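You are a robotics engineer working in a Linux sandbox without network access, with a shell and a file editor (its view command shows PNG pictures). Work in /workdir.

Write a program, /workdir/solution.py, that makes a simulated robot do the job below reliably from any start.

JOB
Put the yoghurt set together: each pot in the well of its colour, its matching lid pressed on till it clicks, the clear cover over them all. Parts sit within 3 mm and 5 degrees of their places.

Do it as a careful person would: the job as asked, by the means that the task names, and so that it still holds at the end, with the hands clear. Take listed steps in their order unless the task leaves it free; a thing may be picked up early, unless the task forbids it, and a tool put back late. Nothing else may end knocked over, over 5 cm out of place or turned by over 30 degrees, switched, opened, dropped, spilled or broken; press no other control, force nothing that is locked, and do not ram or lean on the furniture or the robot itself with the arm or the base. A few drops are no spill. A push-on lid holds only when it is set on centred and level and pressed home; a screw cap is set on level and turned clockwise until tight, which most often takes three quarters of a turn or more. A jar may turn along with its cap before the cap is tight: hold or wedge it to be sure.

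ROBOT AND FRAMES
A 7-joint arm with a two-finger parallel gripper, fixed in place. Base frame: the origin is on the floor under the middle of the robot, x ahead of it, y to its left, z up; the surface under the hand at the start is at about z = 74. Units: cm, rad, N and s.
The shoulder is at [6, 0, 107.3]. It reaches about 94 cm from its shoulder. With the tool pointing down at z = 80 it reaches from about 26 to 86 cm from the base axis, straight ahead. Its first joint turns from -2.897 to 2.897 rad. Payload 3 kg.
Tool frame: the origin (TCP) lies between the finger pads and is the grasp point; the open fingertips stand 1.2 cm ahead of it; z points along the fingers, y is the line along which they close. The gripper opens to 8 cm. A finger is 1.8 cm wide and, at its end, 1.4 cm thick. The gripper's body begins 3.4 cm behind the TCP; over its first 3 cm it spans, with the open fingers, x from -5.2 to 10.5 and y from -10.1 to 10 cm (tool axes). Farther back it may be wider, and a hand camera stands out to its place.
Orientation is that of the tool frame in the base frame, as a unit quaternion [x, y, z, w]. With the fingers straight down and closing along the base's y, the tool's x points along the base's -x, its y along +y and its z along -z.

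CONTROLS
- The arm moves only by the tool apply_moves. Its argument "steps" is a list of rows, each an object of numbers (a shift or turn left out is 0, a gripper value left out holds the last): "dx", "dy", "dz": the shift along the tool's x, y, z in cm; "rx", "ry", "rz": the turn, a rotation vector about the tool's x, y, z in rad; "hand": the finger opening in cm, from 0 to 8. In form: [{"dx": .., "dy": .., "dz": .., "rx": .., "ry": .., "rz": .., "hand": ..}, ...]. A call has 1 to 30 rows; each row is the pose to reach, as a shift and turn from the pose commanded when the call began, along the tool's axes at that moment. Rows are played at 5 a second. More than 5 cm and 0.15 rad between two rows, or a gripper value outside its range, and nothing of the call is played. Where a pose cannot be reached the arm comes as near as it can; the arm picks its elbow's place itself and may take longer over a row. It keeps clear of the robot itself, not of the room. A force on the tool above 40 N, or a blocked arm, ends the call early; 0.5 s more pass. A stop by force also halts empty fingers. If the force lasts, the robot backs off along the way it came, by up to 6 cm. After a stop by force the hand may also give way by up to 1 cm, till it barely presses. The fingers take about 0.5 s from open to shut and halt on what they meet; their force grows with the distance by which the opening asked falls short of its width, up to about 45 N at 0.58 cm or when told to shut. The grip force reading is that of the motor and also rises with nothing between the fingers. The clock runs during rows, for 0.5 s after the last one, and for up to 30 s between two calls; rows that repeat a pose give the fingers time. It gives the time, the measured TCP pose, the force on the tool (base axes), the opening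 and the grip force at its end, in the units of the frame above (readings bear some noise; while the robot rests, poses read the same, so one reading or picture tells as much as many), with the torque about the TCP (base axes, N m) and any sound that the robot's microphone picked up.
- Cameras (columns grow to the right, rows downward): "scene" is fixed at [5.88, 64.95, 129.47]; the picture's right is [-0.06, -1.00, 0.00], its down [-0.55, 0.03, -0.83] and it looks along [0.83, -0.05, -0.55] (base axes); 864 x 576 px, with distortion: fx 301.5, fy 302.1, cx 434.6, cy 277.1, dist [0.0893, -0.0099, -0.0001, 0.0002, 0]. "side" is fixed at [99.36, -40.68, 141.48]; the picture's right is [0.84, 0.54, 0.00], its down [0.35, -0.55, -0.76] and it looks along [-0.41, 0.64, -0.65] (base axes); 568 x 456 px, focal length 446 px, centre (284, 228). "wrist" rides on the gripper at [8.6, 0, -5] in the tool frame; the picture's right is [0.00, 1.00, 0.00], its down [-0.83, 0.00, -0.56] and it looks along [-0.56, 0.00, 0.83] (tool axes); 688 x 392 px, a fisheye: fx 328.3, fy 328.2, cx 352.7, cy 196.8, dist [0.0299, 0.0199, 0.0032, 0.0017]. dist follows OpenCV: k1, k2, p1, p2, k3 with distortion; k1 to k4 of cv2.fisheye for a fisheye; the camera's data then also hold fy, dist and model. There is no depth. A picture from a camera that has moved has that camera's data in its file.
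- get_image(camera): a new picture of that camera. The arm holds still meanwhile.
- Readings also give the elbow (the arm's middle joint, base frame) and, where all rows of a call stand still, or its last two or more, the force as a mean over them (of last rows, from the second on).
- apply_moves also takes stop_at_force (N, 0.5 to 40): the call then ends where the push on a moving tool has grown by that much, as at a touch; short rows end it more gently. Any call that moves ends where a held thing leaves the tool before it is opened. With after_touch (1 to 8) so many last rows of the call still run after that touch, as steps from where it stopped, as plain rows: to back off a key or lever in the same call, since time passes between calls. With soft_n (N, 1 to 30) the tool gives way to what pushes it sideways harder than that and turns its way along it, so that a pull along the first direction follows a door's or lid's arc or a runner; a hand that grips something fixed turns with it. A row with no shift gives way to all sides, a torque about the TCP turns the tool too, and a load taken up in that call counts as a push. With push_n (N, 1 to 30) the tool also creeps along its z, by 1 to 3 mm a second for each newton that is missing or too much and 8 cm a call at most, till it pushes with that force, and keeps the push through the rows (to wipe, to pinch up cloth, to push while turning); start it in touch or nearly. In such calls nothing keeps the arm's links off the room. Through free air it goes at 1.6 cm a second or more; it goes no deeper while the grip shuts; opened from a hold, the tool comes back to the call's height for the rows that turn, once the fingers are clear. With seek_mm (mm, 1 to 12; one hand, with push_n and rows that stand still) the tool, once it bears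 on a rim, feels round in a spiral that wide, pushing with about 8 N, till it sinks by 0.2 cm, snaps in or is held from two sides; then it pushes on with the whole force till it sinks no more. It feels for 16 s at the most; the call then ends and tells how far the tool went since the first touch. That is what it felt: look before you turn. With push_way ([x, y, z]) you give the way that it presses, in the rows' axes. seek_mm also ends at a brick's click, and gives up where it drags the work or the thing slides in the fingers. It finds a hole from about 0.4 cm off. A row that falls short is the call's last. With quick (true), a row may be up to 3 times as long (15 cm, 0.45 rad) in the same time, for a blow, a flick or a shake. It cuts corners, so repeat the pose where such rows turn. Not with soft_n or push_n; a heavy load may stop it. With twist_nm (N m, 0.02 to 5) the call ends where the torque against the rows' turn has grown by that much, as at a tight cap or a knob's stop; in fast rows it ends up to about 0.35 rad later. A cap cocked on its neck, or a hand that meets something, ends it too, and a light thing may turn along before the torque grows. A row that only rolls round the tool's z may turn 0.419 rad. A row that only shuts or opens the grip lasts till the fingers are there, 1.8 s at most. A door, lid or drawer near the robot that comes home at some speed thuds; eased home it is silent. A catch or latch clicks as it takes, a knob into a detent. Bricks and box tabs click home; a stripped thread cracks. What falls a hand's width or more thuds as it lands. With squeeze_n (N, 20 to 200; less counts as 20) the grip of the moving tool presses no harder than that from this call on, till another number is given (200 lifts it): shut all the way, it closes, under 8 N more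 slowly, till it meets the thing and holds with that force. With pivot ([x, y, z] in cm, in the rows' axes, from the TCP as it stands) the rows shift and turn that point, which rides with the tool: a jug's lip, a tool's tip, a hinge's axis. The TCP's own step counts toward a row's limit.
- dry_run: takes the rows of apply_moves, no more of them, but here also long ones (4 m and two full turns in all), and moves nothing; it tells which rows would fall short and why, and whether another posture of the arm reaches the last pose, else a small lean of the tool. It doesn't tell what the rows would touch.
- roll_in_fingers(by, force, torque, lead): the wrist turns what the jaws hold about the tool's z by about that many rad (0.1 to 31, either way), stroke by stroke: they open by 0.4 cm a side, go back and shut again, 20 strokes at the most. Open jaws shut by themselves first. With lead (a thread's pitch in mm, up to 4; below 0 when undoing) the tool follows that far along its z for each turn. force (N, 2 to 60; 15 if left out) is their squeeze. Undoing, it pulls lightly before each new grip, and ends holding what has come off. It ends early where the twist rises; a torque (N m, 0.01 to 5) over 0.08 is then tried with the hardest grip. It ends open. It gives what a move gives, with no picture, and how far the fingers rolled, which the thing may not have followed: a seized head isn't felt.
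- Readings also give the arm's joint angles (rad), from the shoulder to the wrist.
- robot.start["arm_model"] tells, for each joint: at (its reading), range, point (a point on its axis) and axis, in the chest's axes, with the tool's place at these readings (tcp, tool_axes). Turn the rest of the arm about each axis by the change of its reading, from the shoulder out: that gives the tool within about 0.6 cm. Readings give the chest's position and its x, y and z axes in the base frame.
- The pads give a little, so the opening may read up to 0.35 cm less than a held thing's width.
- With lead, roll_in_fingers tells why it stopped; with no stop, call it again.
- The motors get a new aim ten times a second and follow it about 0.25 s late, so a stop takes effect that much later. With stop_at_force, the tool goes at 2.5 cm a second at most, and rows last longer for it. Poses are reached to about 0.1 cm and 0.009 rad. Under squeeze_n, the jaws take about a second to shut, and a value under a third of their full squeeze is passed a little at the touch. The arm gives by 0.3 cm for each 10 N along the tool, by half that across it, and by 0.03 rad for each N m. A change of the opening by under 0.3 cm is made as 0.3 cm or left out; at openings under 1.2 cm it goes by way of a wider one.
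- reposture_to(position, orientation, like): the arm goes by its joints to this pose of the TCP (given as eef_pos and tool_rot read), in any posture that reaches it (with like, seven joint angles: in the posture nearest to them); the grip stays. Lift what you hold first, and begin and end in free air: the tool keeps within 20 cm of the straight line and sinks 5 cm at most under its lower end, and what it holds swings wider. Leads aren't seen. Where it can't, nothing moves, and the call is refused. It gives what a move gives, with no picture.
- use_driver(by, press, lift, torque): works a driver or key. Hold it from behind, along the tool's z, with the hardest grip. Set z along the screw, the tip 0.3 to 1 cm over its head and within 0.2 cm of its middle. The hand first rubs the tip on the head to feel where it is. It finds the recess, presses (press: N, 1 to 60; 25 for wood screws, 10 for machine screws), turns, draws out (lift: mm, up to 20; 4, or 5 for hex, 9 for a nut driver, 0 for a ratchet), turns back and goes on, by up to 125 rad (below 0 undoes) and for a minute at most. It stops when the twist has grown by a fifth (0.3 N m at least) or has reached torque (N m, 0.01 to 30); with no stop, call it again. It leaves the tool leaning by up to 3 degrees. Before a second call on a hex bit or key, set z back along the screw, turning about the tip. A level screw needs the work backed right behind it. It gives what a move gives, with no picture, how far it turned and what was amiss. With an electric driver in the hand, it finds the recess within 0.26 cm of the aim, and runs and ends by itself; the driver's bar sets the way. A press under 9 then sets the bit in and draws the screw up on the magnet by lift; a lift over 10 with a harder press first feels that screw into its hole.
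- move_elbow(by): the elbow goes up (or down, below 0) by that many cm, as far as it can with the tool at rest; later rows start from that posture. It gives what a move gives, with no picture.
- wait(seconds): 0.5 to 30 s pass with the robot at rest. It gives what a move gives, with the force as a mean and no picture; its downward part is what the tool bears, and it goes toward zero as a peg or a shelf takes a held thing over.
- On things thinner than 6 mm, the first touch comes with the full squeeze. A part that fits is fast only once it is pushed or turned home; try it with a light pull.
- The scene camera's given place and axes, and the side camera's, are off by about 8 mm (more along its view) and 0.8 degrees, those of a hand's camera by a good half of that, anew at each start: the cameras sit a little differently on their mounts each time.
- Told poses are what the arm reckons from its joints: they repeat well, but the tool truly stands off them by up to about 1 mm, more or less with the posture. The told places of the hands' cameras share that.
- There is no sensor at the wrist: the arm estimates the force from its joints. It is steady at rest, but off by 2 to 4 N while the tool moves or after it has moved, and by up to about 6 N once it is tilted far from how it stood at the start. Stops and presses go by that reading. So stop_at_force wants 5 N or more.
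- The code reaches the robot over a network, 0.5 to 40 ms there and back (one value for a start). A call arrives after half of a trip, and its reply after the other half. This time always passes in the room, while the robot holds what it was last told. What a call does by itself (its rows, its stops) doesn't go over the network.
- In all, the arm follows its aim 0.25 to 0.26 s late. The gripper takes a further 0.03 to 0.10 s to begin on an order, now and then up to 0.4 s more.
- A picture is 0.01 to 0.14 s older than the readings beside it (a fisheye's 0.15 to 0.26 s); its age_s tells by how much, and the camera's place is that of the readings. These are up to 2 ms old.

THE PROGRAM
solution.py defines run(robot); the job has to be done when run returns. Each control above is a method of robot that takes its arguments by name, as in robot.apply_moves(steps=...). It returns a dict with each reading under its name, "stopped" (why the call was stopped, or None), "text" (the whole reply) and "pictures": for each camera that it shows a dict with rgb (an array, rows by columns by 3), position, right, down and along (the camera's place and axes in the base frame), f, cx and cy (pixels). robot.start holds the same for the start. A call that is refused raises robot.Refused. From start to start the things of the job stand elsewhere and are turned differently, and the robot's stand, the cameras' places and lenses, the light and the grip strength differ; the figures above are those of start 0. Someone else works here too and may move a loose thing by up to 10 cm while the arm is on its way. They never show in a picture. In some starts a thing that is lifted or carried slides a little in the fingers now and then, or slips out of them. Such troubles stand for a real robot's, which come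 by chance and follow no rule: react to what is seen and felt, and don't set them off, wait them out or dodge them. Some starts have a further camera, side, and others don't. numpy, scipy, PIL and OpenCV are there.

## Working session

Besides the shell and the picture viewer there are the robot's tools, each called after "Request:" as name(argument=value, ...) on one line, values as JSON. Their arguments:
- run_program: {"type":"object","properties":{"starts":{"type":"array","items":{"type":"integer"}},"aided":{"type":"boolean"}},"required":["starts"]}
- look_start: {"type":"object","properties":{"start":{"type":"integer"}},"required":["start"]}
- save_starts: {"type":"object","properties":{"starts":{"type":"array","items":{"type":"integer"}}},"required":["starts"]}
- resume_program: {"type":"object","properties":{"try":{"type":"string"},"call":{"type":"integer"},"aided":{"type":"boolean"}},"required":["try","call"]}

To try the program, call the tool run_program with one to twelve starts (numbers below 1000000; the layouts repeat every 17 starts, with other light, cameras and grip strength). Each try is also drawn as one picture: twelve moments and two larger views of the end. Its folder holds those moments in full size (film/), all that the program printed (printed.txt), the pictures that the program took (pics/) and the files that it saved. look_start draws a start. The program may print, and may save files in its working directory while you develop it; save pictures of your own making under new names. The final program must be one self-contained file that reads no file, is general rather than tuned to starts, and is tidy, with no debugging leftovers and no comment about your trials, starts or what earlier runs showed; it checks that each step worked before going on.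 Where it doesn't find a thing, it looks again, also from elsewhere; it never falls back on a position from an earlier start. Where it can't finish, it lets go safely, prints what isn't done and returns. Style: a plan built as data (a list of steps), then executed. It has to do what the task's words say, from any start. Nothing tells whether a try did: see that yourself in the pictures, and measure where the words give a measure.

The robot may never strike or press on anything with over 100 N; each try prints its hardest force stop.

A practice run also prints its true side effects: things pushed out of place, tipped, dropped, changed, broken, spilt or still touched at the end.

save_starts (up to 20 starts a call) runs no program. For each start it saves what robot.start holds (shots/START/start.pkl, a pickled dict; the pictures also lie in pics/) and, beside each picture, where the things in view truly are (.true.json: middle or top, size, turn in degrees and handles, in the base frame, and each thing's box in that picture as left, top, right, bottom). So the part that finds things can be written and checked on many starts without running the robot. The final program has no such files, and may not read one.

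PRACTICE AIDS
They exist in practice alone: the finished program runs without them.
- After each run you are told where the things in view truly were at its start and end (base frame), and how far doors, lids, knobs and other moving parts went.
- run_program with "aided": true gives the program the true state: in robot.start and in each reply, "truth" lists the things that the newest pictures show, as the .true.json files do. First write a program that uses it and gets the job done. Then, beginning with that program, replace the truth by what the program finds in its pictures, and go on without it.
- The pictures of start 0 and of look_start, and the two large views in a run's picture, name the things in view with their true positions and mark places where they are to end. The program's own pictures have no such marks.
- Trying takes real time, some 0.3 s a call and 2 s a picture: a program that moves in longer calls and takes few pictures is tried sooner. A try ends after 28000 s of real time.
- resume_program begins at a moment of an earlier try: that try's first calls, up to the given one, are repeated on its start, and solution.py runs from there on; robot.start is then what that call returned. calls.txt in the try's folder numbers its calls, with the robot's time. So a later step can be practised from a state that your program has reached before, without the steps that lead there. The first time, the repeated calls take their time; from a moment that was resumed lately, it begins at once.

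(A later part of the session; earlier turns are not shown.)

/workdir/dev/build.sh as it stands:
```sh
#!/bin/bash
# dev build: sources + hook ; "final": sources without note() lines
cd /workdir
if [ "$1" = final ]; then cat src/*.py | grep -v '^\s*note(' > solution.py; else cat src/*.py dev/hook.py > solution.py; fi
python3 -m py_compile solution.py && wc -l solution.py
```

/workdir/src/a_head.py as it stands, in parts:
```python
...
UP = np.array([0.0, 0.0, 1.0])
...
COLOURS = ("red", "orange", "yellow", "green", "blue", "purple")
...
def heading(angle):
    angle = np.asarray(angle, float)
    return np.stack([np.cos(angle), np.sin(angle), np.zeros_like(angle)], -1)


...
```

View /workdir/runs/012_start8/film.png

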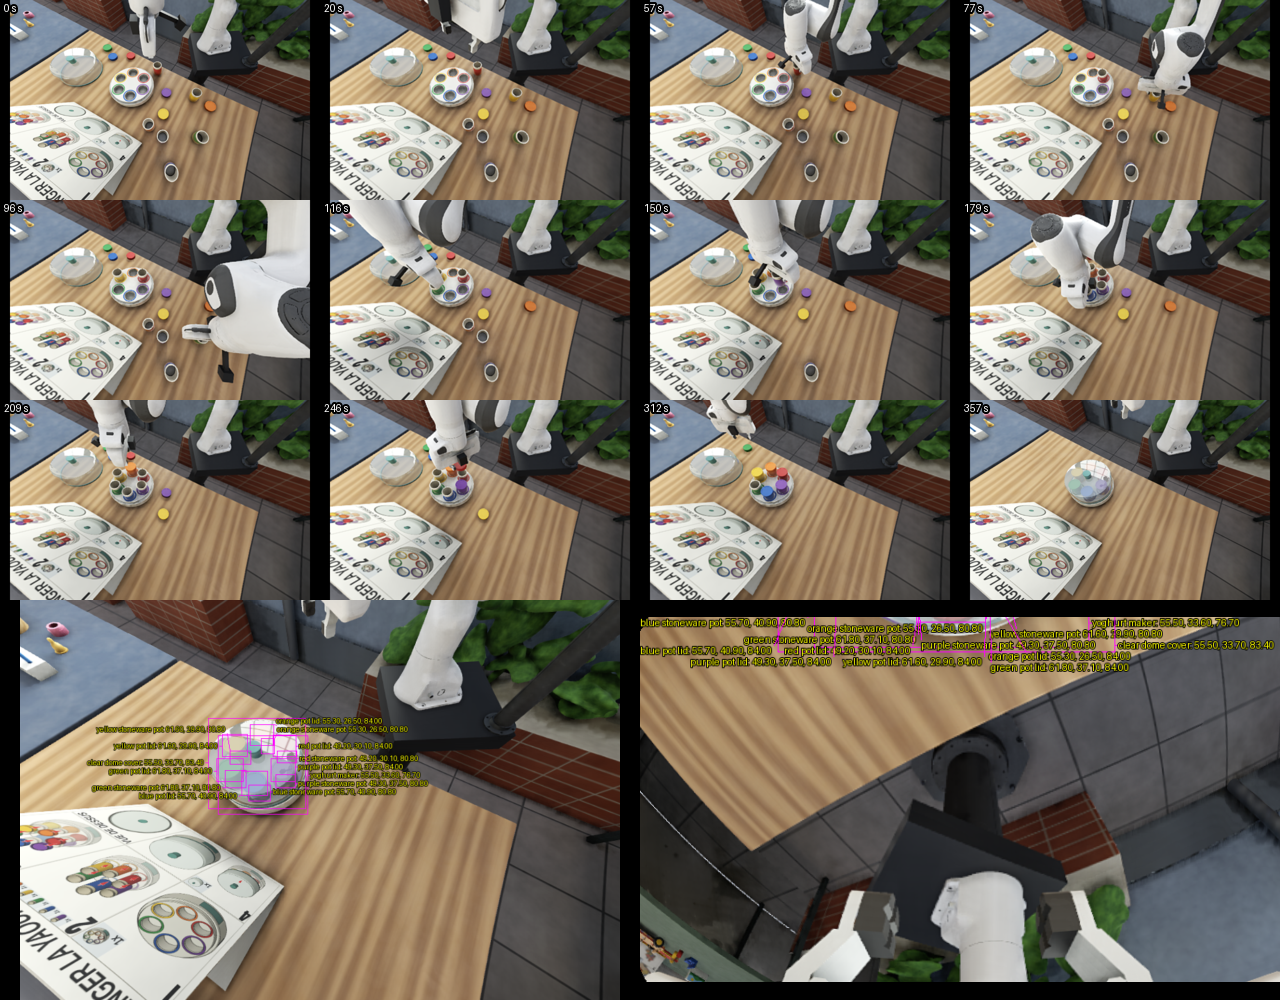

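```bash
cd /workdir; grep '#' runs/012_start8/moves.txt | cut -c5-130 | grep -v 'check.*False' | head -150
```

```text
# calibration 0.92 [55.48, 33.61, 79.49] [0.23, -0.03, -0.17, -0.0, 0.0, 0.0]
# found cover [86.84, 20.36, 83.79] 0.71 0.58
# found red pot [41.39, 22.48, 80.99] 0.92 3.24
# found orange pot [45.9, 55.47, 80.99] 0.93 1.42
# found yellow pot [21.84, 40.62, 80.99] 0.89 3.56
# found green pot [23.36, 61.22, 80.99] 0.92 8.36
# found blue pot [37.04, 72.62, 80.99] 0.87 4.87
# found purple pot [39.72, 60.62, 80.99] 0.95 4.59
# found red lid [58.99, 9.06, 75.49] 0.99 0.19
# found orange lid [14.07, 46.03, 75.49] 0.97 1.65
# found yellow lid [38.84, 49.65, 75.49] 0.90 1.65
# found green lid [75.15, 1.97, 75.49] 0.99 2.43
# found blue lid [70.52, 9.86, 75.49] 0.97 1.46
# found purple lid [36.62, 37.3, 75.49] 0.97 1.75
# take red pot 1.84 [41.93, 0.57, 79.99, 3.14, 0.0]
# check red pot True 0.94 208 [-0.03, -0.08, 0.0]
# held red pot 0.75 208 [-0.05, 0.05, -0.01] 0.01
# grip [-0.07, 0.02, -1.04]
# maker 0.99 519 [-0.0, -0.04, 0.0]
# touch -0.01 [0.0, 0.05, -0.01] [0.9, -0.8, 0.6] 
# seated red pot 0.97 162 [0.02, 0.06, 0.0]
# take yellow pot 1.84 [43.6, 1.2, 79.99, 3.34, 0.0]
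# check yellow pot True 0.97 214 [0.02, -0.08, 0.0]
# held yellow pot 0.78 219 [-0.05, 0.06, -0.01] 0.01
# grip [-0.0, 0.03, -1.06]
# maker 0.99 548 [0.02, -0.0, 0.0]
# touch 0.01 [0.03, 0.02, 0.01] [-0.9, 0.6, 1.3] 
# seated yellow pot 0.92 153 [0.01, 0.07, 0.0]
# take green pot 1.74 [63.63, 1.29, 79.99, 3.34, 0.0]
# check green pot True 0.87 193 [0.03, -0.09, 0.0]
# held green pot 0.80 226 [-0.06, 0.02, -0.01] 0.01
# grip [-0.12, 0.02, -1.0]
# maker 1.00 395 [-0.02, 0.06, 0.0]
# touch 0.01 [-0.02, -0.03, 0.01] [0.6, -2.7, 1.9] 
# seated green pot 0.96 158 [0.01, -0.01, 0.0]
# take orange pot 1.76 [68.32, 0.95, 79.99, 2.23, 0.0]
# check orange pot True 0.92 203 [-0.05, -0.07, 0.0]
# held orange pot 0.70 193 [-0.0, 0.01, -0.02] 0.01
# grip [-0.06, -0.02, -1.01]
# maker 0.95 425 [0.02, -0.04, 0.0]
# touch 0.01 [0.06, 0.07, 0.01] [0.5, 0.4, 0.0] 
# seated orange pot 0.95 157 [-0.02, 0.0, 0.0]
# take purple pot 1.80 [69.36, 1.06, 79.99, 3.24, 0.0]
# check purple pot True 0.81 177 [0.04, -0.07, 0.0]
# held purple pot 0.80 228 [-0.06, 0.03, -0.03] 0.01
# grip [0.02, 0.02, -1.04]
# maker 0.98 388 [-0.02, 0.03, 0.0]
# touch 0.01 [-0.05, 0.04, 0.01] [0.4, 1.3, 0.6] 
# seated purple pot 0.97 162 [-0.04, 0.04, 0.0]
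# take blue pot 1.82 [78.97, 1.17, 79.99, 2.43, 0.0]
# check blue pot True 0.89 199 [0.02, -0.08, 0.0]
# held blue pot 0.74 212 [-0.03, -0.0, 0.02] 0.00
# grip [-0.0, 0.03, -0.94]
# maker 0.89 287 [0.01, 0.0, 0.0]
# touch -0.03 [-0.02, 0.02, -0.03] [-0.2, 0.1, 0.7] 
# seated blue pot 0.94 155 [-0.06, 0.04, 0.0]
# take orange lid 1.75 [46.73, 1.4, 75.49, 2.63, 0.0]
# check orange lid True 1.00 98 [0.03, -0.1, 0.0]
# held orange lid 0.88 129 [0.01, 0.02, -0.03] 0.02
# grip [-0.02, 0.04, -0.01]
# seated orange pot 0.92 108 [0.01, -0.0, 0.0]
# touch 0.23 [0.07, 0.02, 0.23] [-0.1, 0.8, 2.5] 
# press 18 [55.38, 26.46, 84.77] [-1.4, 1.5, 1.7] snap
# seated orange lid 0.87 84 [-0.02, 0.02, 0.0]
# take purple lid 1.74 [48.25, 0.88, 75.49, -0.51, 0.0]
# check purple lid True 0.98 94 [0.04, 0.01, 0.0]
# held purple lid 0.91 134 [-0.05, 0.03, 0.02] 0.01
# grip [0.07, 0.04, 0.02]
# seated purple pot 0.95 107 [-0.07, 0.12, 0.0]
# touch 0.16 [0.06, -0.02, 0.16] [0.1, 0.0, 1.1] 
# press 18 [49.33, 37.52, 84.76] [-0.3, 0.0, 1.6] snap
# seated purple lid 0.81 78 [-0.04, 0.14, 0.0]
# take red lid 1.74 [53.77, 0.17, 75.49, 1.52, 0.0]
# check red lid True 0.98 95 [0.04, 0.03, 0.0]
# held red lid 0.94 139 [0.01, 0.03, -0.02] 0.01
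# grip [-0.01, 0.03, -0.06]
# seated red pot 0.96 113 [0.0, 0.1, 0.0]
# touch 0.22 [0.03, -0.02, 0.22] [0.9, 0.5, 0.2] 
# press 18 [49.23, 30.24, 84.72] [2.1, 0.9, -0.6] snap
# seated red lid 0.88 86 [0.03, -0.05, 0.0]
# take yellow lid 1.74 [59.52, 0.99, 75.49, 0.51, 0.0]
# check yellow lid True 1.00 97 [0.02, 0.01, 0.0]
# held yellow lid 0.89 133 [0.02, -0.0, 0.03] 0.02
# grip [0.09, 0.05, -0.06]
# seated yellow pot 0.93 103 [0.0, 0.12, 0.0]
# touch 0.17 [0.05, -0.02, 0.17] [-1.3, 0.8, 1.1] 
# press 18 [61.76, 29.99, 84.69] [-0.5, 1.2, 2.8] snap
# seated yellow lid 0.88 86 [0.01, 0.12, 0.0]
# take blue lid 1.67 [65.28, 0.15, 75.49, 1.01, 0.0]
# check blue lid True 0.96 92 [0.04, 0.07, 0.0]
# held blue lid 0.97 143 [-0.01, -0.03, 0.02] 0.02
# grip [0.04, 0.01, -0.02]
# seated blue pot 0.92 107 [-0.05, 0.05, 0.0]
# touch 0.17 [0.07, 0.03, 0.17] [-0.9, 1.1, -0.4] 
# press 18 [55.67, 40.9, 84.84] [0.4, 0.5, 1.3] 
# press 26 [55.63, 40.91, 84.73] [-0.4, -0.7, 3.5] snap
# seated blue lid 0.85 83 [-0.02, 0.02, 0.0]
# take green lid 1.74 [69.18, 0.03, 75.49, 1.52, 0.0]
# check green lid True 1.00 97 [0.03, 0.02, 0.0]
# held green lid 0.92 136 [-0.0, 0.05, -0.02] 0.01
# grip [0.02, 0.04, 0.03]
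# seated green pot 0.90 109 [-0.02, 0.04, 0.0]
# touch 0.18 [0.05, 0.02, 0.18] [1.9, 1.3, 0.5] 
# press 18 [61.85, 37.09, 84.78] [0.2, 0.9, 1.2] snap
# seated green lid 0.88 84 [0.01, 0.06, 0.0]
# take cover 1.74 [83.37, 0.25, 83.33, 2.53, 0.5]
# check cover True 0.93 451 [0.07, 0.1, 0.0]
# held cover 0.70 315 [0.08, -0.04, 0.06] 0.01
# grip [0.26, -0.01, -0.42]
# maker 0.61 118 [0.05, 0.03, 0.0]
# touch -0.01 [-0.02, 0.05, -0.01] [-1.1, 0.4, -0.8] 
# seated cover 0.59 286 [-0.03, -0.0, 0.0]
```

```bash
cd /workdir; cat > dev/hook.py <<'E'

# ======== development wrapper (not part of the final program) ========
import pickle as _pk, time as _tm
_F = open('moves.txt', 'w')
def note(*a):
    print('    #', *[('%.2f' % x if isinstance(x, float) else np.round(x, 2).tolist() if isinstance(x, np.ndarray) else x) for x in a], file=_F, flush=True)
_print = print
def print(*a, **k):
    _print(*a, **k)
    if 'file' not in k: _print('    !!', *a, file=_F, flush=True)
class _Log:
    def __init__(s, robot):
        s._r = robot; s.start = robot.start; s.Refused = robot.Refused; s.log = []; s.last = robot.start; s.tag = ''; s.calls = _F; s.n = 0; s.seen = {}
    def _move(s, name, k):
        o = s.last = getattr(s._r, name)(**k); s.n += 1
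        print(s.n, name[:5], len(k.get('steps', ())), {a: b for a, b in k.items() if a != 'steps'} or '', 't', o['clock'], o['eef_pos'], 'F', o['force'], 'g', o['grip_width'], o['grip_force'], 'q', np.round(o['joint angles'], 2).tolist(), o.get('heard', ''), o['stopped'] or '', o['text'].split('clock')[0].strip(), file=s.calls, flush=True)
        return o
    def __getattr__(s, name): return lambda **k: s._move(name, k)
    def get_image(s, camera):
        i = s._r.get_image(camera=camera); s.n += 1
        print(s.n, 'picture', len(s.log), file=s.calls, flush=True)
        for t in i.get('truth') or ():
            was = s.seen.get(t['name']); s.seen[t['name']] = t
            if was and (np.linalg.norm(np.subtract(was['centre'], t['centre'])) > .25 or abs(was['tilt'] - t['tilt']) > 2):
                print('    TRUE', t['name'], was['centre'], '->', t['centre'], 'tilt', t['tilt'], file=s.calls)
        i2 = dict(i); i2['pictures'] = {c: dict(p, rgb=None) for c, p in i['pictures'].items()}
        s.log.append(dict(n=s.n, cam=camera, move={k: v for k, v in s.last.items() if k != 'pictures'}, img=i2))
        _pk.dump(s.log, open('log.pkl', 'wb'))
        return i
_run = run
def run(robot):
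    t0 = _tm.time(); c0 = _tm.process_time(); r = _Log(robot)
    try: _run(r)
    finally:
        print('real %.0f s, cpu %.0f s, calls %d, pictures %d' % (_tm.time() - t0, _tm.process_time() - c0, r.n, len(r.log)))
        if robot.start.get('truth'):
            r.get_image('scene'); T = r.seen; m = np.array(T['yoghurt maker']['centre']); a = np.radians(T['yoghurt maker']['yaw']); bad = []
            for i, c in enumerate(COLOURS):
                for n, z in ((c + ' stoneware pot', 4.1), (c + ' pot lid', 7.3)):
                    e = np.array(T[n]['centre']) - m - z * UP; e = e - min((7.2 * heading(a + k * np.pi / 6) for k in range(12)), key=lambda w: np.linalg.norm(w - e))
                    if np.hypot(*e[:2]) > .27 or abs(e[2]) > .11 or T[n]['tilt'] > 2: bad.append((n, e.round(2).tolist(), T[n]['tilt']))
            t = T['clear dome cover']; e = np.array(t['centre']) - m - 6.7 * UP
            if np.hypot(*e[:2]) > .25 or abs(e[2]) > .11 or t['tilt'] > 2: bad.append(('cover', e.round(2).tolist(), t['tilt']))
            print('VERDICT', bad or 'ok')
E
dev/build.sh
```

```text
1124 solution.py
```

Request:
run_program(starts=[38,39,40,41,42,43,44,45], aided=true)

```text
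start 38: the program ran to its end; ended at 367 s after 177 calls; force stops 0; side effects: none; picture: runs/013_start38/film.png
truly, at the start (base frame, cm): yoghurt maker middle [40.3, 64.9, 76.7], turned 179.0 degrees; red stoneware pot middle [-4.3, 58.3, 77.5], turned 83.0 degrees; orange stoneware pot middle [5.4, 82.3, 77.5], turned 45.0 degrees; yellow stoneware pot middle [15.9, 45.1, 77.5], turned -175.0 degrees; green stoneware pot middle [8.1, 73.6, 77.5], turned -164.0 degrees; blue stoneware pot middle [18.3, 54.8, 77.5], turned -44.0 degrees; purple stoneware pot middle [16.0, 68.1, 77.5], turned -52.0 degrees; clear dome cover middle [69.9, 57.4, 78.9], turned -13.0 degrees; red pot lid middle [48.1, 46.4, 74.7], turned 100.0 degrees; orange pot lid middle [36.9, 47.6, 74.7], turned -173.0 degrees; yellow pot lid middle [5.8, 65.5, 74.7], turned 74.0 degrees; green pot lid middle [78.9, 36.9, 74.7], turned -52.0 degrees; blue pot lid middle [64.5, 38.7, 74.7], turned 158.0 degrees; purple pot lid middle [7.1, 48.3, 74.7], turned 164.0 degrees
truly, at the end (base frame, cm): yoghurt maker middle [40.3, 64.9, 76.7], turned 179.0 degrees; red stoneware pot middle [44.1, 71.1, 80.8], turned 44.0 degrees; orange stoneware pot middle [36.8, 71.3, 80.8], turned 3.0 degrees; yellow stoneware pot middle [33.1, 65.2, 80.8], turned 174.0 degrees; green stoneware pot middle [36.6, 58.9, 80.8], turned -167.0 degrees; blue stoneware pot middle [43.6, 58.6, 80.8], turned -66.0 degrees; purple stoneware pot middle [47.4, 64.8, 80.8], turned -76.0 degrees; clear dome cover middle [40.4, 65.0, 83.4], turned 7.0 degrees; red pot lid middle [44.1, 71.1, 84.0], turned 113.0 degrees; orange pot lid middle [36.8, 71.3, 84.0], turned 132.0 degrees; yellow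 pot lid middle [33.1, 65.2, 84.0], turned 52.0 degrees; green pot lid middle [36.6, 58.9, 84.0], turned 46.0 degrees; blue pot lid middle [43.6, 58.6, 84.0], turned 147.0 degrees; purple pot lid middle [47.4, 64.8, 84.0], turned 141.0 degrees
The set is together.
real 604 s, cpu 15 s, calls 176, pictures 51
VERDICT ok

start 39: the program ran to its end; ended at 340 s after 163 calls; force stops 0; side effects: none; picture: runs/013_start39/film.png
truly, at the start (base frame, cm): yoghurt maker middle [57.8, 45.9, 76.7], turned -31.0 degrees; red stoneware pot middle [27.5, 43.8, 77.5], turned 89.0 degrees; orange stoneware pot middle [49.2, 64.3, 77.5], turned -34.0 degrees; yellow stoneware pot middle [16.1, 54.3, 77.5], turned -78.0 degrees; green stoneware pot middle [44.7, 81.4, 77.5], turned 51.0 degrees; blue stoneware pot middle [39.8, 36.2, 77.5], turned -127.0 degrees; purple stoneware pot middle [38.5, 47.9, 77.5], turned 119.0 degrees; clear dome cover middle [85.4, 32.5, 78.9], turned -37.0 degrees; red pot lid middle [74.9, 16.3, 74.7], turned -9.0 degrees; orange pot lid middle [36.7, 70.1, 74.7], turned 164.0 degrees; yellow pot lid middle [23.4, 64.2, 74.7], turned -68.0 degrees; green pot lid middle [83.7, 12.6, 74.7], turned 61.0 degrees; blue pot lid middle [55.5, 26.3, 74.7], turned 56.0 degrees; purple pot lid middle [31.4, 58.2, 74.7], turned 53.0 degrees
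truly, at the end (base frame, cm): yoghurt maker middle [57.8, 45.9, 76.7], turned -31.0 degrees; red stoneware pot middle [51.5, 42.5, 80.8], turned 68.0 degrees; orange stoneware pot middle [57.6, 38.8, 80.8], turned -13.0 degrees; yellow stoneware pot middle [64.0, 42.2, 80.8], turned -121.0 degrees; green stoneware pot middle [44.7, 81.4, 77.5], turned 51.0 degrees; blue stoneware pot middle [58.1, 53.1, 80.8], turned -129.0 degrees; purple stoneware pot middle [51.7, 49.7, 80.8], turned 157.0 degrees; clear dome cover middle [85.4, 32.5, 78.9], turned -37.0 degrees; red pot lid middle [51.5, 42.5, 84.0], turned 73.0 degrees; orange pot lid middle [57.6, 38.8, 84.0], turned 135.0 degrees; yellow pot lid middle [64.0, 42.2, 84.0], turned -106.0 degrees; green pot lid middle [83.7, 12.6, 74.7], turned 61.0 degrees; blue pot lid middle [58.1, 53.1, 84.0], turned 75.0 degrees; purple pot lid middle [51.7, 49.7, 84.0], turned 15.0 degrees
set the green pot in its well: there is no clear way
set the green pot in its well: there is no clear way
set the green pot in its well: there is no clear way
set the green pot in its well: there is no clear way
set the green pot in its well: there is no clear way
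set the green pot in its well: there is no clear way
press the blue lid on: the fingers missed the blue lid
press the blue lid on: something has been moved
press the purple lid on: the purple lid slipped out of the fingers
Not done: set the green pot in its well; press the green lid on; put the cover on
real 534 s, cpu 28 s, calls 162, pictures 49
VERDICT [('green stoneware pot', [-9.61, 29.2, -3.3], 0), ('green pot lid', [22.41, -27.0, -9.3], 0), ('cover', [27.6, -13.4, -4.5], 0)]

start 40: the program ran to its end; ended at 315 s after 153 calls; force stops 0; side effects: none; picture: runs/013_start40/film.png
truly, at the start (base frame, cm): yoghurt maker middle [47.5, 32.3, 76.7], turned 142.0 degrees; red stoneware pot middle [11.2, 62.2, 77.5], turned -136.0 degrees; orange stoneware pot middle [42.2, 59.6, 77.5], turned 170.0 degrees; yellow stoneware pot middle [20.4, 67.7, 77.5], turned -171.0 degrees; green stoneware pot middle [47.3, 78.6, 77.5], turned 178.0 degrees; blue stoneware pot middle [64.9, 44.7, 77.5], turned 2.0 degrees; purple stoneware pot middle [55.7, 49.9, 77.5], turned 37.0 degrees; clear dome cover middle [79.5, 25.9, 78.9], turned -34.0 degrees; red pot lid middle [58.3, 16.3, 74.7], turned -23.0 degrees; orange pot lid middle [9.9, 45.1, 74.7], turned -91.0 degrees; yellow pot lid middle [26.3, 33.5, 74.7], turned 38.0 degrees; green pot lid middle [77.1, 5.1, 74.7], turned -46.0 degrees; blue pot lid middle [64.9, 12.1, 74.7], turned -124.0 degrees; purple pot lid middle [28.1, 51.9, 74.7], turned -170.0 degrees
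truly, at the end (base frame, cm): yoghurt maker middle [47.5, 32.3, 76.7], turned 142.0 degrees; red stoneware pot middle [54.3, 35.1, 80.8], turned 175.0 degrees; orange stoneware pot middle [48.5, 39.6, 80.8], turned 91.0 degrees; yellow stoneware pot middle [41.8, 36.9, 80.8], turned 157.0 degrees; green stoneware pot middle [47.3, 78.6, 77.5], turned 178.0 degrees; blue stoneware pot middle [46.5, 25.2, 80.8], turned -21.0 degrees; purple stoneware pot middle [53.2, 28.0, 80.8], turned 69.0 degrees; clear dome cover middle [79.5, 25.9, 78.9], turned -34.0 degrees; red pot lid middle [54.3, 35.1, 84.0], turned -22.0 degrees; orange pot lid middle [48.5, 39.6, 84.0], turned -133.0 degrees; yellow pot lid middle [41.8, 36.9, 84.0], turned 17.0 degrees; green pot lid middle [77.1, 5.1, 74.7], turned -46.0 degrees; blue pot lid middle [46.5, 25.2, 84.0], turned -108.0 degrees; purple pot lid middle [53.2, 28.0, 84.0], turned 154.0 degrees
set the red pot in its well: the red pot touched 1.8 cm too early
set the orange pot in its well: something has been moved
set the green pot in its well: the hand can't get at the green pot
set the green pot in its well: the hand can't get at the green pot
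set the green pot in its well: the hand can't get at the green pot
set the green pot in its well: the hand can't get at the green pot
set the green pot in its well: the hand can't get at the green pot
set the green pot in its well: the hand can't get at the green pot
Not done: set the green pot in its well; press the green lid on; put the cover on
real 519 s, cpu 27 s, calls 152, pictures 46
VERDICT [('green stoneware pot', [-1.2, 39.17, -3.3], 0), ('green pot lid', [23.93, -22.77, -9.3], 0), ('cover', [32.0, -6.4, -4.5], 0)]

start 41: the program ran to its end; ended at 368 s after 179 calls; force stops 1, the hardest at 40 N; side effects: none; picture: runs/013_start41/film.png
truly, at the start (base frame, cm): yoghurt maker middle [61.0, 37.8, 76.7], turned -28.0 degrees; red stoneware pot middle [25.3, 62.1, 77.5], turned 45.0 degrees; orange stoneware pot middle [38.7, 50.7, 77.5], turned 39.0 degrees; yellow stoneware pot middle [20.0, 47.5, 77.5], turned -101.0 degrees; green stoneware pot middle [32.8, 68.9, 77.5], turned -79.0 degrees; blue stoneware pot middle [37.4, 42.2, 77.5], turned -32.0 degrees; purple stoneware pot middle [26.9, 41.5, 77.5], turned -169.0 degrees; clear dome cover middle [94.6, 18.8, 78.9], turned 134.0 degrees; red pot lid middle [54.1, 17.9, 74.7], turned -28.0 degrees; orange pot lid middle [47.8, 24.4, 74.7], turned -35.0 degrees; yellow pot lid middle [37.8, 31.6, 74.7], turned 51.0 degrees; green pot lid middle [85.0, -1.4, 74.7], turned -147.0 degrees; blue pot lid middle [71.5, 19.1, 74.7], turned -15.0 degrees; purple pot lid middle [51.0, 56.1, 74.7], turned -146.0 degrees
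truly, at the end (base frame, cm): yoghurt maker middle [61.0, 37.8, 76.7], turned -28.0 degrees; red stoneware pot middle [55.0, 34.0, 80.8], turned -17.0 degrees; orange stoneware pot middle [61.2, 30.5, 80.8], turned 10.0 degrees; yellow stoneware pot middle [67.4, 34.4, 80.8], turned -145.0 degrees; green stoneware pot middle [67.2, 41.6, 80.8], turned -114.0 degrees; blue stoneware pot middle [60.9, 45.0, 80.8], turned -45.0 degrees; purple stoneware pot middle [54.8, 41.2, 80.8], turned 168.0 degrees; clear dome cover middle [61.1, 37.8, 83.4], turned 151.0 degrees; red pot lid middle [55.0, 34.0, 84.0], turned -13.0 degrees; orange pot lid middle [61.2, 30.5, 84.0], turned -107.0 degrees; yellow pot lid middle [67.4, 34.4, 84.0], turned 35.0 degrees; green pot lid middle [67.2, 41.6, 84.0], turned -112.0 degrees; blue pot lid middle [60.9, 45.0, 84.0], turned 9.0 degrees; purple pot lid middle [54.8, 41.2, 84.0], turned -157.0 degrees
The set is together.
real 600 s, cpu 15 s, calls 178, pictures 51
VERDICT ok

start 42: the program ran to its end; ended at 466 s after 250 calls; force stops 0; side effects: none; picture: runs/013_start42/film.png
truly, at the start (base frame, cm): yoghurt maker middle [55.5, 33.6, 76.7], turned -31.0 degrees; red stoneware pot middle [41.4, 22.5, 77.5], turned 157.0 degrees; orange stoneware pot middle [45.9, 55.5, 77.5], turned 138.0 degrees; yellow stoneware pot middle [21.8, 40.6, 77.5], turned -85.0 degrees; green stoneware pot middle [23.3, 61.2, 77.5], turned 76.0 degrees; blue stoneware pot middle [37.0, 72.6, 77.5], turned -135.0 degrees; purple stoneware pot middle [39.7, 60.6, 77.5], turned -27.0 degrees; clear dome cover middle [86.9, 20.5, 78.9], turned -32.0 degrees; red pot lid middle [59.1, 9.1, 74.7], turned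 179.0 degrees; orange pot lid middle [14.1, 46.0, 74.7], turned -56.0 degrees; yellow pot lid middle [38.9, 49.6, 74.7], turned -31.0 degrees; green pot lid middle [75.2, 2.0, 74.7], turned -156.0 degrees; blue pot lid middle [70.6, 9.9, 74.7], turned -33.0 degrees; purple pot lid middle [36.6, 37.3, 74.7], turned 80.0 degrees
truly, at the end (base frame, cm): yoghurt maker middle [55.5, 33.6, 76.7], turned -31.0 degrees; red stoneware pot middle [49.3, 30.2, 80.8], turned 159.0 degrees; orange stoneware pot middle [55.4, 26.4, 80.8], turned 31.0 degrees; yellow stoneware pot middle [61.7, 29.9, 80.8], turned -125.0 degrees; green stoneware pot middle [30.3, 64.7, 76.5], turned 116.0 degrees; blue stoneware pot middle [55.7, 40.8, 80.8], turned -162.0 degrees; purple stoneware pot middle [49.3, 37.3, 80.8], turned -42.0 degrees; clear dome cover middle [86.9, 20.5, 78.9], turned -32.0 degrees; red pot lid middle [49.3, 30.2, 84.0], turned -156.0 degrees; orange pot lid middle [55.4, 26.4, 84.0], turned -108.0 degrees; yellow pot lid middle [61.7, 29.9, 84.0], turned -76.0 degrees; green pot lid middle [75.2, 2.0, 74.7], turned -156.0 degrees; blue pot lid middle [55.7, 40.8, 84.0], turned -54.0 degrees; purple pot lid middle [49.3, 37.3, 84.0], turned 116.0 degrees
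set the green pot in its well: the green pot slipped out of the fingers
set the green pot in its well: the green pot is not in sight
set the green pot in its well: the green pot is not in sight
set the green pot in its well: the green pot is not in sight
set the green pot in its well: the green pot is not in sight
set the green pot in its well: the green pot is not in sight
Not done: set the green pot in its well; press the green lid on; put the cover on
real 715 s, cpu 48 s, calls 249, pictures 93
VERDICT [('green stoneware pot', [-21.71, 24.8, -4.3], 90), ('green pot lid', [16.21, -25.3, -9.3], 0), ('cover', [31.4, -13.1, -4.5], 0)]

start 43: the program ran to its end; ended at 472 s after 251 calls; force stops 0; side effects: none; picture: runs/013_start43/film.png
truly, at the start (base frame, cm): yoghurt maker middle [55.1, 19.7, 76.7], turned -55.0 degrees; red stoneware pot middle [30.7, 45.3, 77.5], turned -52.0 degrees; orange stoneware pot middle [25.1, 39.1, 77.5], turned -95.0 degrees; yellow stoneware pot middle [28.7, 61.6, 77.5], turned 166.0 degrees; green stoneware pot middle [32.1, 23.3, 77.5], turned 30.0 degrees; blue stoneware pot middle [53.1, -1.9, 77.5], turned -76.0 degrees; purple stoneware pot middle [68.3, 33.1, 77.5], turned 59.0 degrees; clear dome cover middle [78.1, -0.4, 78.9], turned -53.0 degrees; red pot lid middle [56.4, -12.0, 74.7], turned 35.0 degrees; orange pot lid middle [44.1, 65.9, 74.7], turned -68.0 degrees; yellow pot lid middle [47.6, 37.0, 74.7], turned 30.0 degrees; green pot lid middle [63.6, -9.1, 74.7], turned -56.0 degrees; blue pot lid middle [79.4, -23.9, 74.7], turned 122.0 degrees; purple pot lid middle [50.1, 54.8, 74.7], turned -168.0 degrees
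truly, at the end (base frame, cm): yoghurt maker middle [55.1, 19.7, 76.7], turned -55.0 degrees; red stoneware pot middle [48.0, 19.1, 80.8], turned -89.0 degrees; orange stoneware pot middle [52.1, 13.2, 80.8], turned -143.0 degrees; yellow stoneware pot middle [59.3, 13.8, 80.8], turned 111.0 degrees; green stoneware pot middle [28.8, 30.4, 76.5], turned 26.0 degrees; blue stoneware pot middle [58.1, 26.1, 80.8], turned -46.0 degrees; purple stoneware pot middle [51.0, 25.6, 80.8], turned 25.0 degrees; clear dome cover middle [78.1, -0.4, 78.9], turned -53.0 degrees; red pot lid middle [48.0, 19.1, 84.0], turned 73.0 degrees; orange pot lid middle [52.1, 13.2, 84.0], turned -107.0 degrees; yellow pot lid middle [59.3, 13.8, 84.0], turned 52.0 degrees; green pot lid middle [63.6, -9.1, 74.7], turned -56.0 degrees; blue pot lid middle [58.1, 26.1, 84.0], turned 167.0 degrees; purple pot lid middle [51.0, 25.6, 84.0], turned 171.0 degrees
set the green pot in its well: the green pot slipped out of the fingers
set the green pot in its well: the green pot is not in sight
set the green pot in its well: the green pot is not in sight
set the green pot in its well: the green pot is not in sight
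set the green pot in its well: the green pot is not in sight
set the green pot in its well: the green pot is not in sight
Not done: set the green pot in its well; press the green lid on; put the cover on
real 723 s, cpu 49 s, calls 250, pictures 93
VERDICT [('green stoneware pot', [-19.77, 7.66, -4.3], 90), ('green pot lid', [7.87, -21.63, -9.3], 0), ('cover', [23.0, -20.1, -4.5], 0)]

start 44: the program ran to its end; ended at 373 s after 182 calls; force stops 0; side effects: none; picture: runs/013_start44/film.png
truly, at the start (base frame, cm): yoghurt maker middle [66.2, 7.6, 76.7], turned 36.0 degrees; red stoneware pot middle [42.4, 18.3, 77.5], turned -170.0 degrees; orange stoneware pot middle [72.4, 29.9, 77.5], turned -59.0 degrees; yellow stoneware pot middle [57.8, 38.8, 77.5], turned -130.0 degrees; green stoneware pot middle [58.6, 54.9, 77.5], turned -83.0 degrees; blue stoneware pot middle [55.7, 23.0, 77.5], turned 134.0 degrees; purple stoneware pot middle [44.9, 32.5, 77.5], turned -72.0 degrees; clear dome cover middle [94.8, -12.9, 78.9], turned -43.0 degrees; red pot lid middle [64.6, -14.7, 74.7], turned 118.0 degrees; orange pot lid middle [46.5, 55.6, 74.7], turned 94.0 degrees; yellow pot lid middle [62.4, 46.3, 74.7], turned 140.0 degrees; green pot lid middle [77.5, -28.9, 74.7], turned 169.0 degrees; blue pot lid middle [71.9, -20.4, 74.7], turned 130.0 degrees; purple pot lid middle [40.4, 41.9, 74.7], turned 136.0 degrees
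truly, at the end (base frame, cm): yoghurt maker middle [66.2, 7.6, 76.7], turned 36.0 degrees; red stoneware pot middle [67.1, 0.4, 80.8], turned 164.0 degrees; orange stoneware pot middle [72.8, 4.6, 80.8], turned -50.0 degrees; yellow stoneware pot middle [72.1, 11.8, 80.8], turned -175.0 degrees; green stoneware pot middle [65.4, 14.8, 80.8], turned -133.0 degrees; blue stoneware pot middle [59.7, 10.5, 80.8], turned 120.0 degrees; purple stoneware pot middle [60.4, 3.3, 80.8], turned -111.0 degrees; clear dome cover middle [66.3, 7.7, 83.4], turned -56.0 degrees; red pot lid middle [67.1, 0.4, 84.0], turned 167.0 degrees; orange pot lid middle [72.8, 4.6, 84.0], turned 44.0 degrees; yellow pot lid middle [72.1, 11.8, 84.0], turned 122.0 degrees; green pot lid middle [65.4, 14.8, 84.0], turned -163.0 degrees; blue pot lid middle [59.7, 10.5, 84.0], turned 134.0 degrees; purple pot lid middle [60.4, 3.3, 84.0], turned 90.0 degrees
set the purple pot in its well: something has been moved
The set is together.
real 599 s, cpu 19 s, calls 181, pictures 54
VERDICT ok

start 45: the program ran to its end; ended at 150 s after 95 calls; force stops 0; side effects: none; picture: runs/013_start45/film.png
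truly, at the start (base frame, cm): yoghurt maker middle [71.1, 15.9, 76.7], turned -49.0 degrees; red stoneware pot middle [69.9, 38.9, 77.5], turned -147.0 degrees; orange stoneware pot middle [42.8, 29.6, 77.5], turned 88.0 degrees; yellow stoneware pot middle [32.1, 47.8, 77.5], turned 37.0 degrees; green stoneware pot middle [61.7, 56.1, 77.5], turned -142.0 degrees; blue stoneware pot middle [61.0, 45.1, 77.5], turned -166.0 degrees; purple stoneware pot middle [33.9, 34.7, 77.5], turned -112.0 degrees; clear dome cover middle [94.5, -1.5, 78.9], turned 141.0 degrees; red pot lid middle [52.0, 10.1, 74.7], turned 38.0 degrees; orange pot lid middle [52.4, 58.2, 74.7], turned 137.0 degrees; yellow pot lid middle [58.8, 33.8, 74.7], turned -26.0 degrees; green pot lid middle [85.8, -19.3, 74.7], turned 121.0 degrees; blue pot lid middle [71.4, -9.8, 74.7], turned 149.0 degrees; purple pot lid middle [52.3, 41.1, 74.7], turned -67.0 degrees
truly, at the end (base frame, cm): yoghurt maker middle [71.1, 15.9, 76.7], turned -49.0 degrees; red stoneware pot middle [69.9, 38.9, 77.5], turned -147.0 degrees; orange stoneware pot middle [68.7, 9.2, 80.8], turned 57.0 degrees; yellow stoneware pot middle [32.1, 47.8, 77.5], turned 37.0 degrees; green stoneware pot middle [61.7, 56.1, 77.5], turned -142.0 degrees; blue stoneware pot middle [61.0, 45.1, 77.5], turned -166.0 degrees; purple stoneware pot middle [66.3, 21.4, 80.8], turned -143.0 degrees; clear dome cover middle [94.5, -1.5, 78.9], turned 141.0 degrees; red pot lid middle [52.0, 10.1, 74.7], turned 38.0 degrees; orange pot lid middle [52.4, 58.2, 74.7], turned 137.0 degrees; yellow pot lid middle [58.8, 33.8, 74.7], turned -26.0 degrees; green pot lid middle [85.8, -19.3, 74.7], turned 121.0 degrees; blue pot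 lid middle [71.4, -9.8, 74.7], turned 149.0 degrees; purple pot lid middle [66.3, 21.4, 84.0], turned -89.0 degrees; leaflet middle [91.0, 42.8, 87.3], turned -45.0 degrees
 well: the arm was held up on its way (None)
set the blue pot in its well: the arm was held up on its way (None)
set the blue pot in its well: the arm was held up on its way (None)
set the red pot in its well: the arm was held up on its way (None)
set the red pot in its well: the arm was held up on its way (None)
set the red pot in its well: the arm was held up on its way (None)
set the red pot in its well: the arm was held up on its way (None)
set the red pot in its well: the arm was held up on its way (None)
set the red pot in its well: the arm was held up on its way (None)
set the green pot in its well: the arm was held up on its way (None)
set the green pot in its well: the arm was held up on its way (None)
set the green pot in its well: the arm was held up on its way (None)
set the green pot in its well: the arm was held up on its way (None)
set the green pot in its well: the arm was held up on its way (None)
set the green pot in its well: the arm was held up on its way (None)
press the orange lid on: the arm was held up on its way (None)
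press the orange lid on: the arm was held up on its way (None)
press the orange lid on: the arm was held up on its way (None)
press the orange lid on: the arm was held up on its way (None)
press the orange lid on: the arm was held up on its way (None)
press the orange lid on: the arm was held up on its way (None)
take the hand away: the arm was held up on its way (None)
take the hand away: the arm was held up on its way (None)
take the hand away: the arm was held up on its way (None)
take the hand away: the arm was held up on its way (None)
take the hand away: the arm was held up on its way (None)
take the hand away: the arm was held up on its way (None)
Not done: set the yellow pot in its well; set the blue pot in its well; set the red pot in its well; set the green pot in its well; press the red lid on; press the yellow lid on; press the blue lid on; press the orange lid on; press the green lid on; put the cover on
real 222 s, cpu 13 s, calls 94, pictures 21
VERDICT [('red stoneware pot', [0.17, 15.93, -3.3], 0), ('red pot lid', [-12.03, -4.43, -9.3], 0), ('orange pot lid', [-17.33, 35.23, -9.3], 0), ('yellow stoneware pot', [-34.28, 26.47, -3.3], 0), ('yellow pot lid', [-7.58, 12.47, -9.3], 0), ('green stoneware pot', [-8.03, 33.13, -3.3], 0), ('green pot lid', [13.33, -28.13, -9.3], 0), ('blue stoneware pot', [-8.73, 22.13, -3.3], 0), ('blue pot lid', [-1.07, -18.63, -9.3], 0), ('cover', [23.4, -17.4, -4.5], 0)]
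```

```bash
cd /workdir; for s in 42 43; do echo == $s; grep -B7 -A8 'slipped' runs/013_start$s/moves.txt | cut -c1-330; done; echo == 39; grep -B4 -A6 'slipped' runs/013_start39/moves.txt | cut -c1-300;
```

```text
== 42
    # check green pot True 0.92 209 [0.06, 0.05, 0.0]
    # check purple pot False 0.76 131 [0.07, 0.01, 0.0]
    # check yellow lid False 0.98 51 [0.01, 0.03, 0.0]
49 apply 19 {'stop_at_force': 8.0} t 101.0 [23.46, 61.18, 80.03] F [0.1, 1.0, 0.9] g 6.34 0.0 q [1.03, 0.68, 0.26, 1.86, -0.28, 0.64, -3.17]   
50 apply 3  t 102.4 [23.47, 61.18, 80.04] F [0.1, 1.2, 1.2] g 4.91 33.2 q [1.03, 0.68, 0.26, 1.86, -0.28, 0.64, -3.17]   
51 apply 17  t 103.6 [23.48, 61.13, 92.13] F [0.9, 0.8, -1.3] g 0.0 23.3 q [0.99, 0.46, 0.33, 1.87, -0.19, 0.85, -3.22]  stopped in row 4: the held thing left the tool; the commanded pose is now the measured one 
52 apply 3  t 105.1 [23.48, 61.15, 92.08] F [1.5, 0.0, 2.1] g 8.0 0.0 q [0.99, 0.46, 0.33, 1.87, -0.2, 0.84, -3.22]   
    !! set the green pot in its well: the green pot slipped out of the fingers
53 apply 16  t 108.9 [25.3, 53.74, 105.07] F [0.8, 2.2, -0.4] g 8.0 0.0 q [0.95, 0.09, 0.28, 2.02, -0.03, 1.03, -1.78]   
54 apply 16  t 112.7 [26.17, 45.29, 105.01] F [0.3, 0.9, 0.2] g 8.0 0.0 q [0.87, -0.13, 0.28, 2.27, 0.04, 1.0, -0.03]   
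55 picture 19
    TRUE green stoneware pot [23.3, 61.2, 77.5] -> [30.3, 64.7, 76.5] tilt 90
56 apply 8  t 114.9 [13.58, 55.0, 105.0] F [1.3, 0.8, 0.0] g 8.0 0.0 q [1.0, 0.05, 0.44, 2.07, -0.03, 1.03, 0.02]   
57 picture 20
58 apply 11  t 120.8 [8.23, 29.97, 111.99] F [-0.5, 1.6, -1.4] g 8.0 0.0 q [1.19, -0.86, 0.24, 2.66, 0.19, 1.34, -0.19]   
59 picture 21
== 43
26 picture 12
    # check orange pot False 0.94 132 [-0.09, 0.0, 0.0]
    # check green pot True 0.86 194 [-0.09, -0.01, 0.0]
27 apply 18 {'stop_at_force': 8.0} t 55.8 [32.17, 23.37, 80.06] F [-1.8, -0.8, 0.5] g 6.41 0.0 q [0.62, 0.14, 0.09, 2.86, -0.09, 0.15, -3.07]   
28 apply 3  t 57.1 [32.16, 23.37, 80.06] F [-2.0, -0.6, 0.3] g 4.93 34.4 q [0.62, 0.14, 0.09, 2.86, -0.1, 0.15, -3.07]   
29 apply 14  t 58.8 [35.18, 23.92, 92.18] F [-1.7, -0.5, -1.4] g 0.0 18.6 q [0.58, -0.24, 0.12, 2.78, 0.05, 0.6, -3.18] thud stopped in row 5: the held thing left the tool; the commanded pose is now the measured one 
30 apply 3  t 60.5 [35.18, 23.92, 92.16] F [-1.6, -0.5, -1.5] g 8.01 0.0 q [0.58, -0.24, 0.12, 2.78, 0.05, 0.6, -3.18]   
    !! set the green pot in its well: the green pot slipped out of the fingers
31 apply 16  t 64.2 [34.6, 18.62, 105.04] F [-1.2, 0.8, 0.7] g 8.01 0.1 q [0.25, -0.66, 0.31, 2.72, 0.22, 1.07, -1.87]   
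32 apply 16  t 68.0 [33.12, 12.99, 104.96] F [0.7, 0.0, -1.3] g 8.01 0.0 q [-0.02, -0.87, 0.44, 2.81, 0.36, 1.18, -0.32]   
33 picture 13
    TRUE green stoneware pot [32.1, 23.3, 77.5] -> [28.8, 30.4, 76.5] tilt 90
34 apply 8  t 70.1 [24.1, 24.0, 104.97] F [0.4, -0.6, 0.4] g 8.01 0.1 q [0.3, -0.93, 0.57, 2.8, 0.48, 1.23, -0.42]   
35 picture 14
36 apply 10  t 75.2 [8.1, 29.92, 111.95] F [-2.6, -2.1, 0.5] g 8.01 0.0 q [0.68, -1.06, 0.61, 2.64, 0.52, 1.48, -0.54]   
37 picture 15
== 39
104 apply 19 {'stop_at_force': 8.0} t 219.7 [31.42, 58.23, 75.63] F [1.9, -1.0, 0.5] g 7.0 0.2 q [1.28, 0.76, -0.12, 1.83, 0.15, 0.56, -0.4]   
105 apply 3  t 221.0 [31.42, 58.23, 75.63] F [2.1, -1.0, 0.5] g 5.46 42.2 q [1.28, 0.76, -0.12, 1.83, 0.15, 0.56, -0.4]   
106 apply 13  t 223.4 [47.12, 52.35, 90.38] F [1.4, -0.6, 1.3] g 0.0 31.5 q [1.17, 0.57, -0.3, 1.74, 0.22, 0.87, -0.28] thud stopped in row 10: the held thing left the tool; the commanded pose is now the measured one 
107 apply 3  t 225.0 [47.16, 52.35, 90.41] F [0.5, 0.5, 0.3] g 7.98 0.1 q [1.16, 0.57, -0.3, 1.74, 0.22, 0.88, -0.28]   
    !! press the purple lid on: the purple lid slipped out of the fingers
108 apply 11  t 227.7 [43.68, 36.58, 104.99] F [3.2, -0.5, 0.6] g 7.98 0.0 q [1.13, -0.04, -0.36, 2.18, -0.02, 1.01, 0.01]   
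109 picture 35
    TRUE purple pot lid [31.4, 58.2, 74.7] -> [33.4, 53.3, 74.7] tilt 0
110 apply 8  t 229.8 [35.67, 50.55, 105.03] F [3.0, -1.5, 1.7] g 7.98 0.1 q [1.23, 0.13, -0.2, 1.96, 0.03, 1.05, -0.02]   
111 picture 36
    # found purple lid [33.5, 53.22, 75.61] 0.84 1.41
```

```bash
cd /workdir; echo == 45; grep -n -m1 'held up' runs/013_start45/moves.txt; grep -v '#' runs/013_start45/moves.txt | grep -v picture | sed -n '8,44p' | sed -E "s/\{[^}]*\}//; s/F \[[^]]*\]//" | cut -c1-260
```

```text
== 45
82:    !! set the yellow pot in its well: the arm was held up on its way (None)
15 apply 9  t 22.3 [43.07, 42.01, 110.12]  g 8.0 0.1 q [2.16, -0.28, -1.24, 2.13, -0.34, 0.93, 0.25]   
17 apply 22  t 27.3 [70.66, 16.39, 94.45]  g 8.0 0.1 q [2.68, -0.68, -2.28, 1.69, -0.58, 1.04, 1.74]   
19 apply 15  t 30.9 [70.46, 16.3, 94.51]  g 8.0 0.0 q [2.53, -0.82, -2.06, 1.69, -0.79, 1.13, 0.45]   
21 apply 16  t 34.7 [70.48, 16.35, 94.43]  g 8.0 0.1 q [2.45, -0.99, -1.89, 1.66, -0.99, 1.26, -0.97]   
23 apply 17  t 38.7 [68.67, 15.76, 95.62]  g 8.0 0.1 q [2.14, -1.01, -1.76, 2.06, -1.54, 0.81, -2.25]   
25 apply 16  t 51.8 [33.87, 34.59, 86.86]  g 6.4 0.0 q [2.52, -0.81, -1.71, 2.49, -1.14, 0.92, -0.96]   
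27 apply 18  t 56.1 [33.85, 34.8, 79.95]  g 6.4 0.0 q [2.7, -0.88, -1.96, 2.44, -1.31, 0.83, -0.87]   
28 apply 3  t 57.4 [33.84, 34.79, 79.95]  g 4.94 30.3 q [2.7, -0.88, -1.96, 2.44, -1.31, 0.83, -0.87]   
29 apply 15  t 61.0 [66.25, 21.24, 92.01]  g 4.94 29.9 q [2.49, -0.92, -1.93, 1.79, -0.96, 1.15, -1.18]   
    TRUE purple stoneware pot [33.9, 34.7, 77.5] -> [66.3, 21.1, 89.6] tilt 0
31 apply 19  t 65.5 [66.28, 21.51, 84.61]  g 4.94 30.4 q [2.56, -1.02, -2.04, 1.79, -1.06, 1.05, -1.13]   
32 apply 15  t 68.7 [66.28, 21.51, 83.26]  g 4.94 29.8 q [2.57, -1.04, -2.06, 1.78, -1.07, 1.04, -1.13]  stopped in row 13: the force on the tool changed by as much as was asked; the commanded pose now lies on the row's line, as far along as the tool got 
33 apply 3  t 70.1 [66.28, 21.51, 83.25]  g 6.43 0.1 q [2.57, -1.04, -2.06, 1.78, -1.07, 1.04, -1.13]   
34 apply 4  t 71.4 [66.22, 21.43, 90.22]  g 6.43 0.1 q [2.51, -0.96, -1.95, 1.79, -0.99, 1.13, -1.16]   
    TRUE purple stoneware pot [66.3, 21.1, 89.6] -> [66.3, 21.4, 80.8] tilt 0
36 apply 11  t 74.2 [42.83, 29.73, 86.98]  g 6.43 0.0 q [2.4, -0.82, -1.77, 2.4, -1.1, 0.93, -0.98]   
38 apply 19  t 78.7 [42.88, 29.62, 79.96]  g 6.43 0.2 q [2.54, -0.89, -1.99, 2.37, -1.28, 0.83, -0.9]   
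39 apply 3  t 80.1 [42.87, 29.61, 79.96]  g 4.98 29.6 q [2.54, -0.89, -1.99, 2.37, -1.28, 0.83, -0.9]   
40 apply 15  t 83.7 [68.9, 9.22, 92.19]  g 4.98 29.9 q [2.3, -0.9, -1.94, 1.81, -0.94, 1.13, -1.18]   
    TRUE orange stoneware pot [42.8, 29.6, 77.5] -> [68.9, 9.2, 89.7] tilt 1
42 apply 19  t 88.2 [68.75, 9.19, 84.69]  g 4.98 29.9 q [2.35, -1.0, -2.05, 1.82, -1.04, 1.03, -1.13]   
43 apply 15  t 91.3 [68.79, 9.22, 83.28]  g 4.98 30.7 q [2.37, -1.02, -2.07, 1.8, -1.06, 1.03, -1.13]  stopped in row 13: the force on the tool changed by as much as was asked; the commanded pose now lies on the row's line, as far along as the tool got 
44 apply 3  t 92.6 [68.79, 9.22, 83.28]  g 6.38 0.0 q [2.37, -1.02, -2.07, 1.8, -1.06, 1.03, -1.13]   
45 apply 4  t 94.0 [68.73, 9.15, 90.27]  g 6.38 0.1 q [2.3, -0.93, -1.96, 1.82, -0.97, 1.12, -1.16]   
    TRUE orange stoneware pot [68.9, 9.2, 89.7] -> [68.7, 9.2, 80.8] tilt 0
47 apply 18  t 97.5 [34.23, 46.97, 90.33]  g 6.38 0.1 q [2.86, -1.3, -1.6, 2.12, -1.36, 1.4, -1.81]   
    !! set the yellow pot in its well: the arm was held up on its way (None)
48 apply 5  t 98.3 [34.17, 47.03, 90.37]  g 6.38 0.1 q [2.86, -1.34, -1.58, 2.12, -1.39, 1.44, -1.8]   
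    !! set the yellow pot in its well: the arm was held up on its way (None)
49 apply 5  t 99.1 [34.03, 46.98, 90.37]  g 6.38 0.1 q [2.86, -1.34, -1.58, 2.12, -1.39, 1.44, -1.81]   
    !! set the yellow pot in its well: the arm was held up on its way (None)
50 apply 5  t 99.9 [33.94, 47.02, 90.36]  g 6.38 0.0 q [2.86, -1.34, -1.58, 2.12, -1.39, 1.44, -1.81]   
    !! set the yellow pot in its well: the arm was held up on its way (None)
51 apply 5  t 100.6 [33.83, 47.05, 90.36]  g 6.38 0.1 q [2.86, -1.34, -1.58, 2.13, -1.38, 1.43, -1.82]   
    !! set the yellow pot in its well: the arm was held up on its way (None)
52 apply 5  t 101.4 [33.77, 46.96, 90.36]  g 6.38 0.1 q [2.86, -1.34, -1.58, 2.13, -1.38, 1.43, -1.81]   
    !! set the yellow pot in its well: the arm was held up on its way (None)
```

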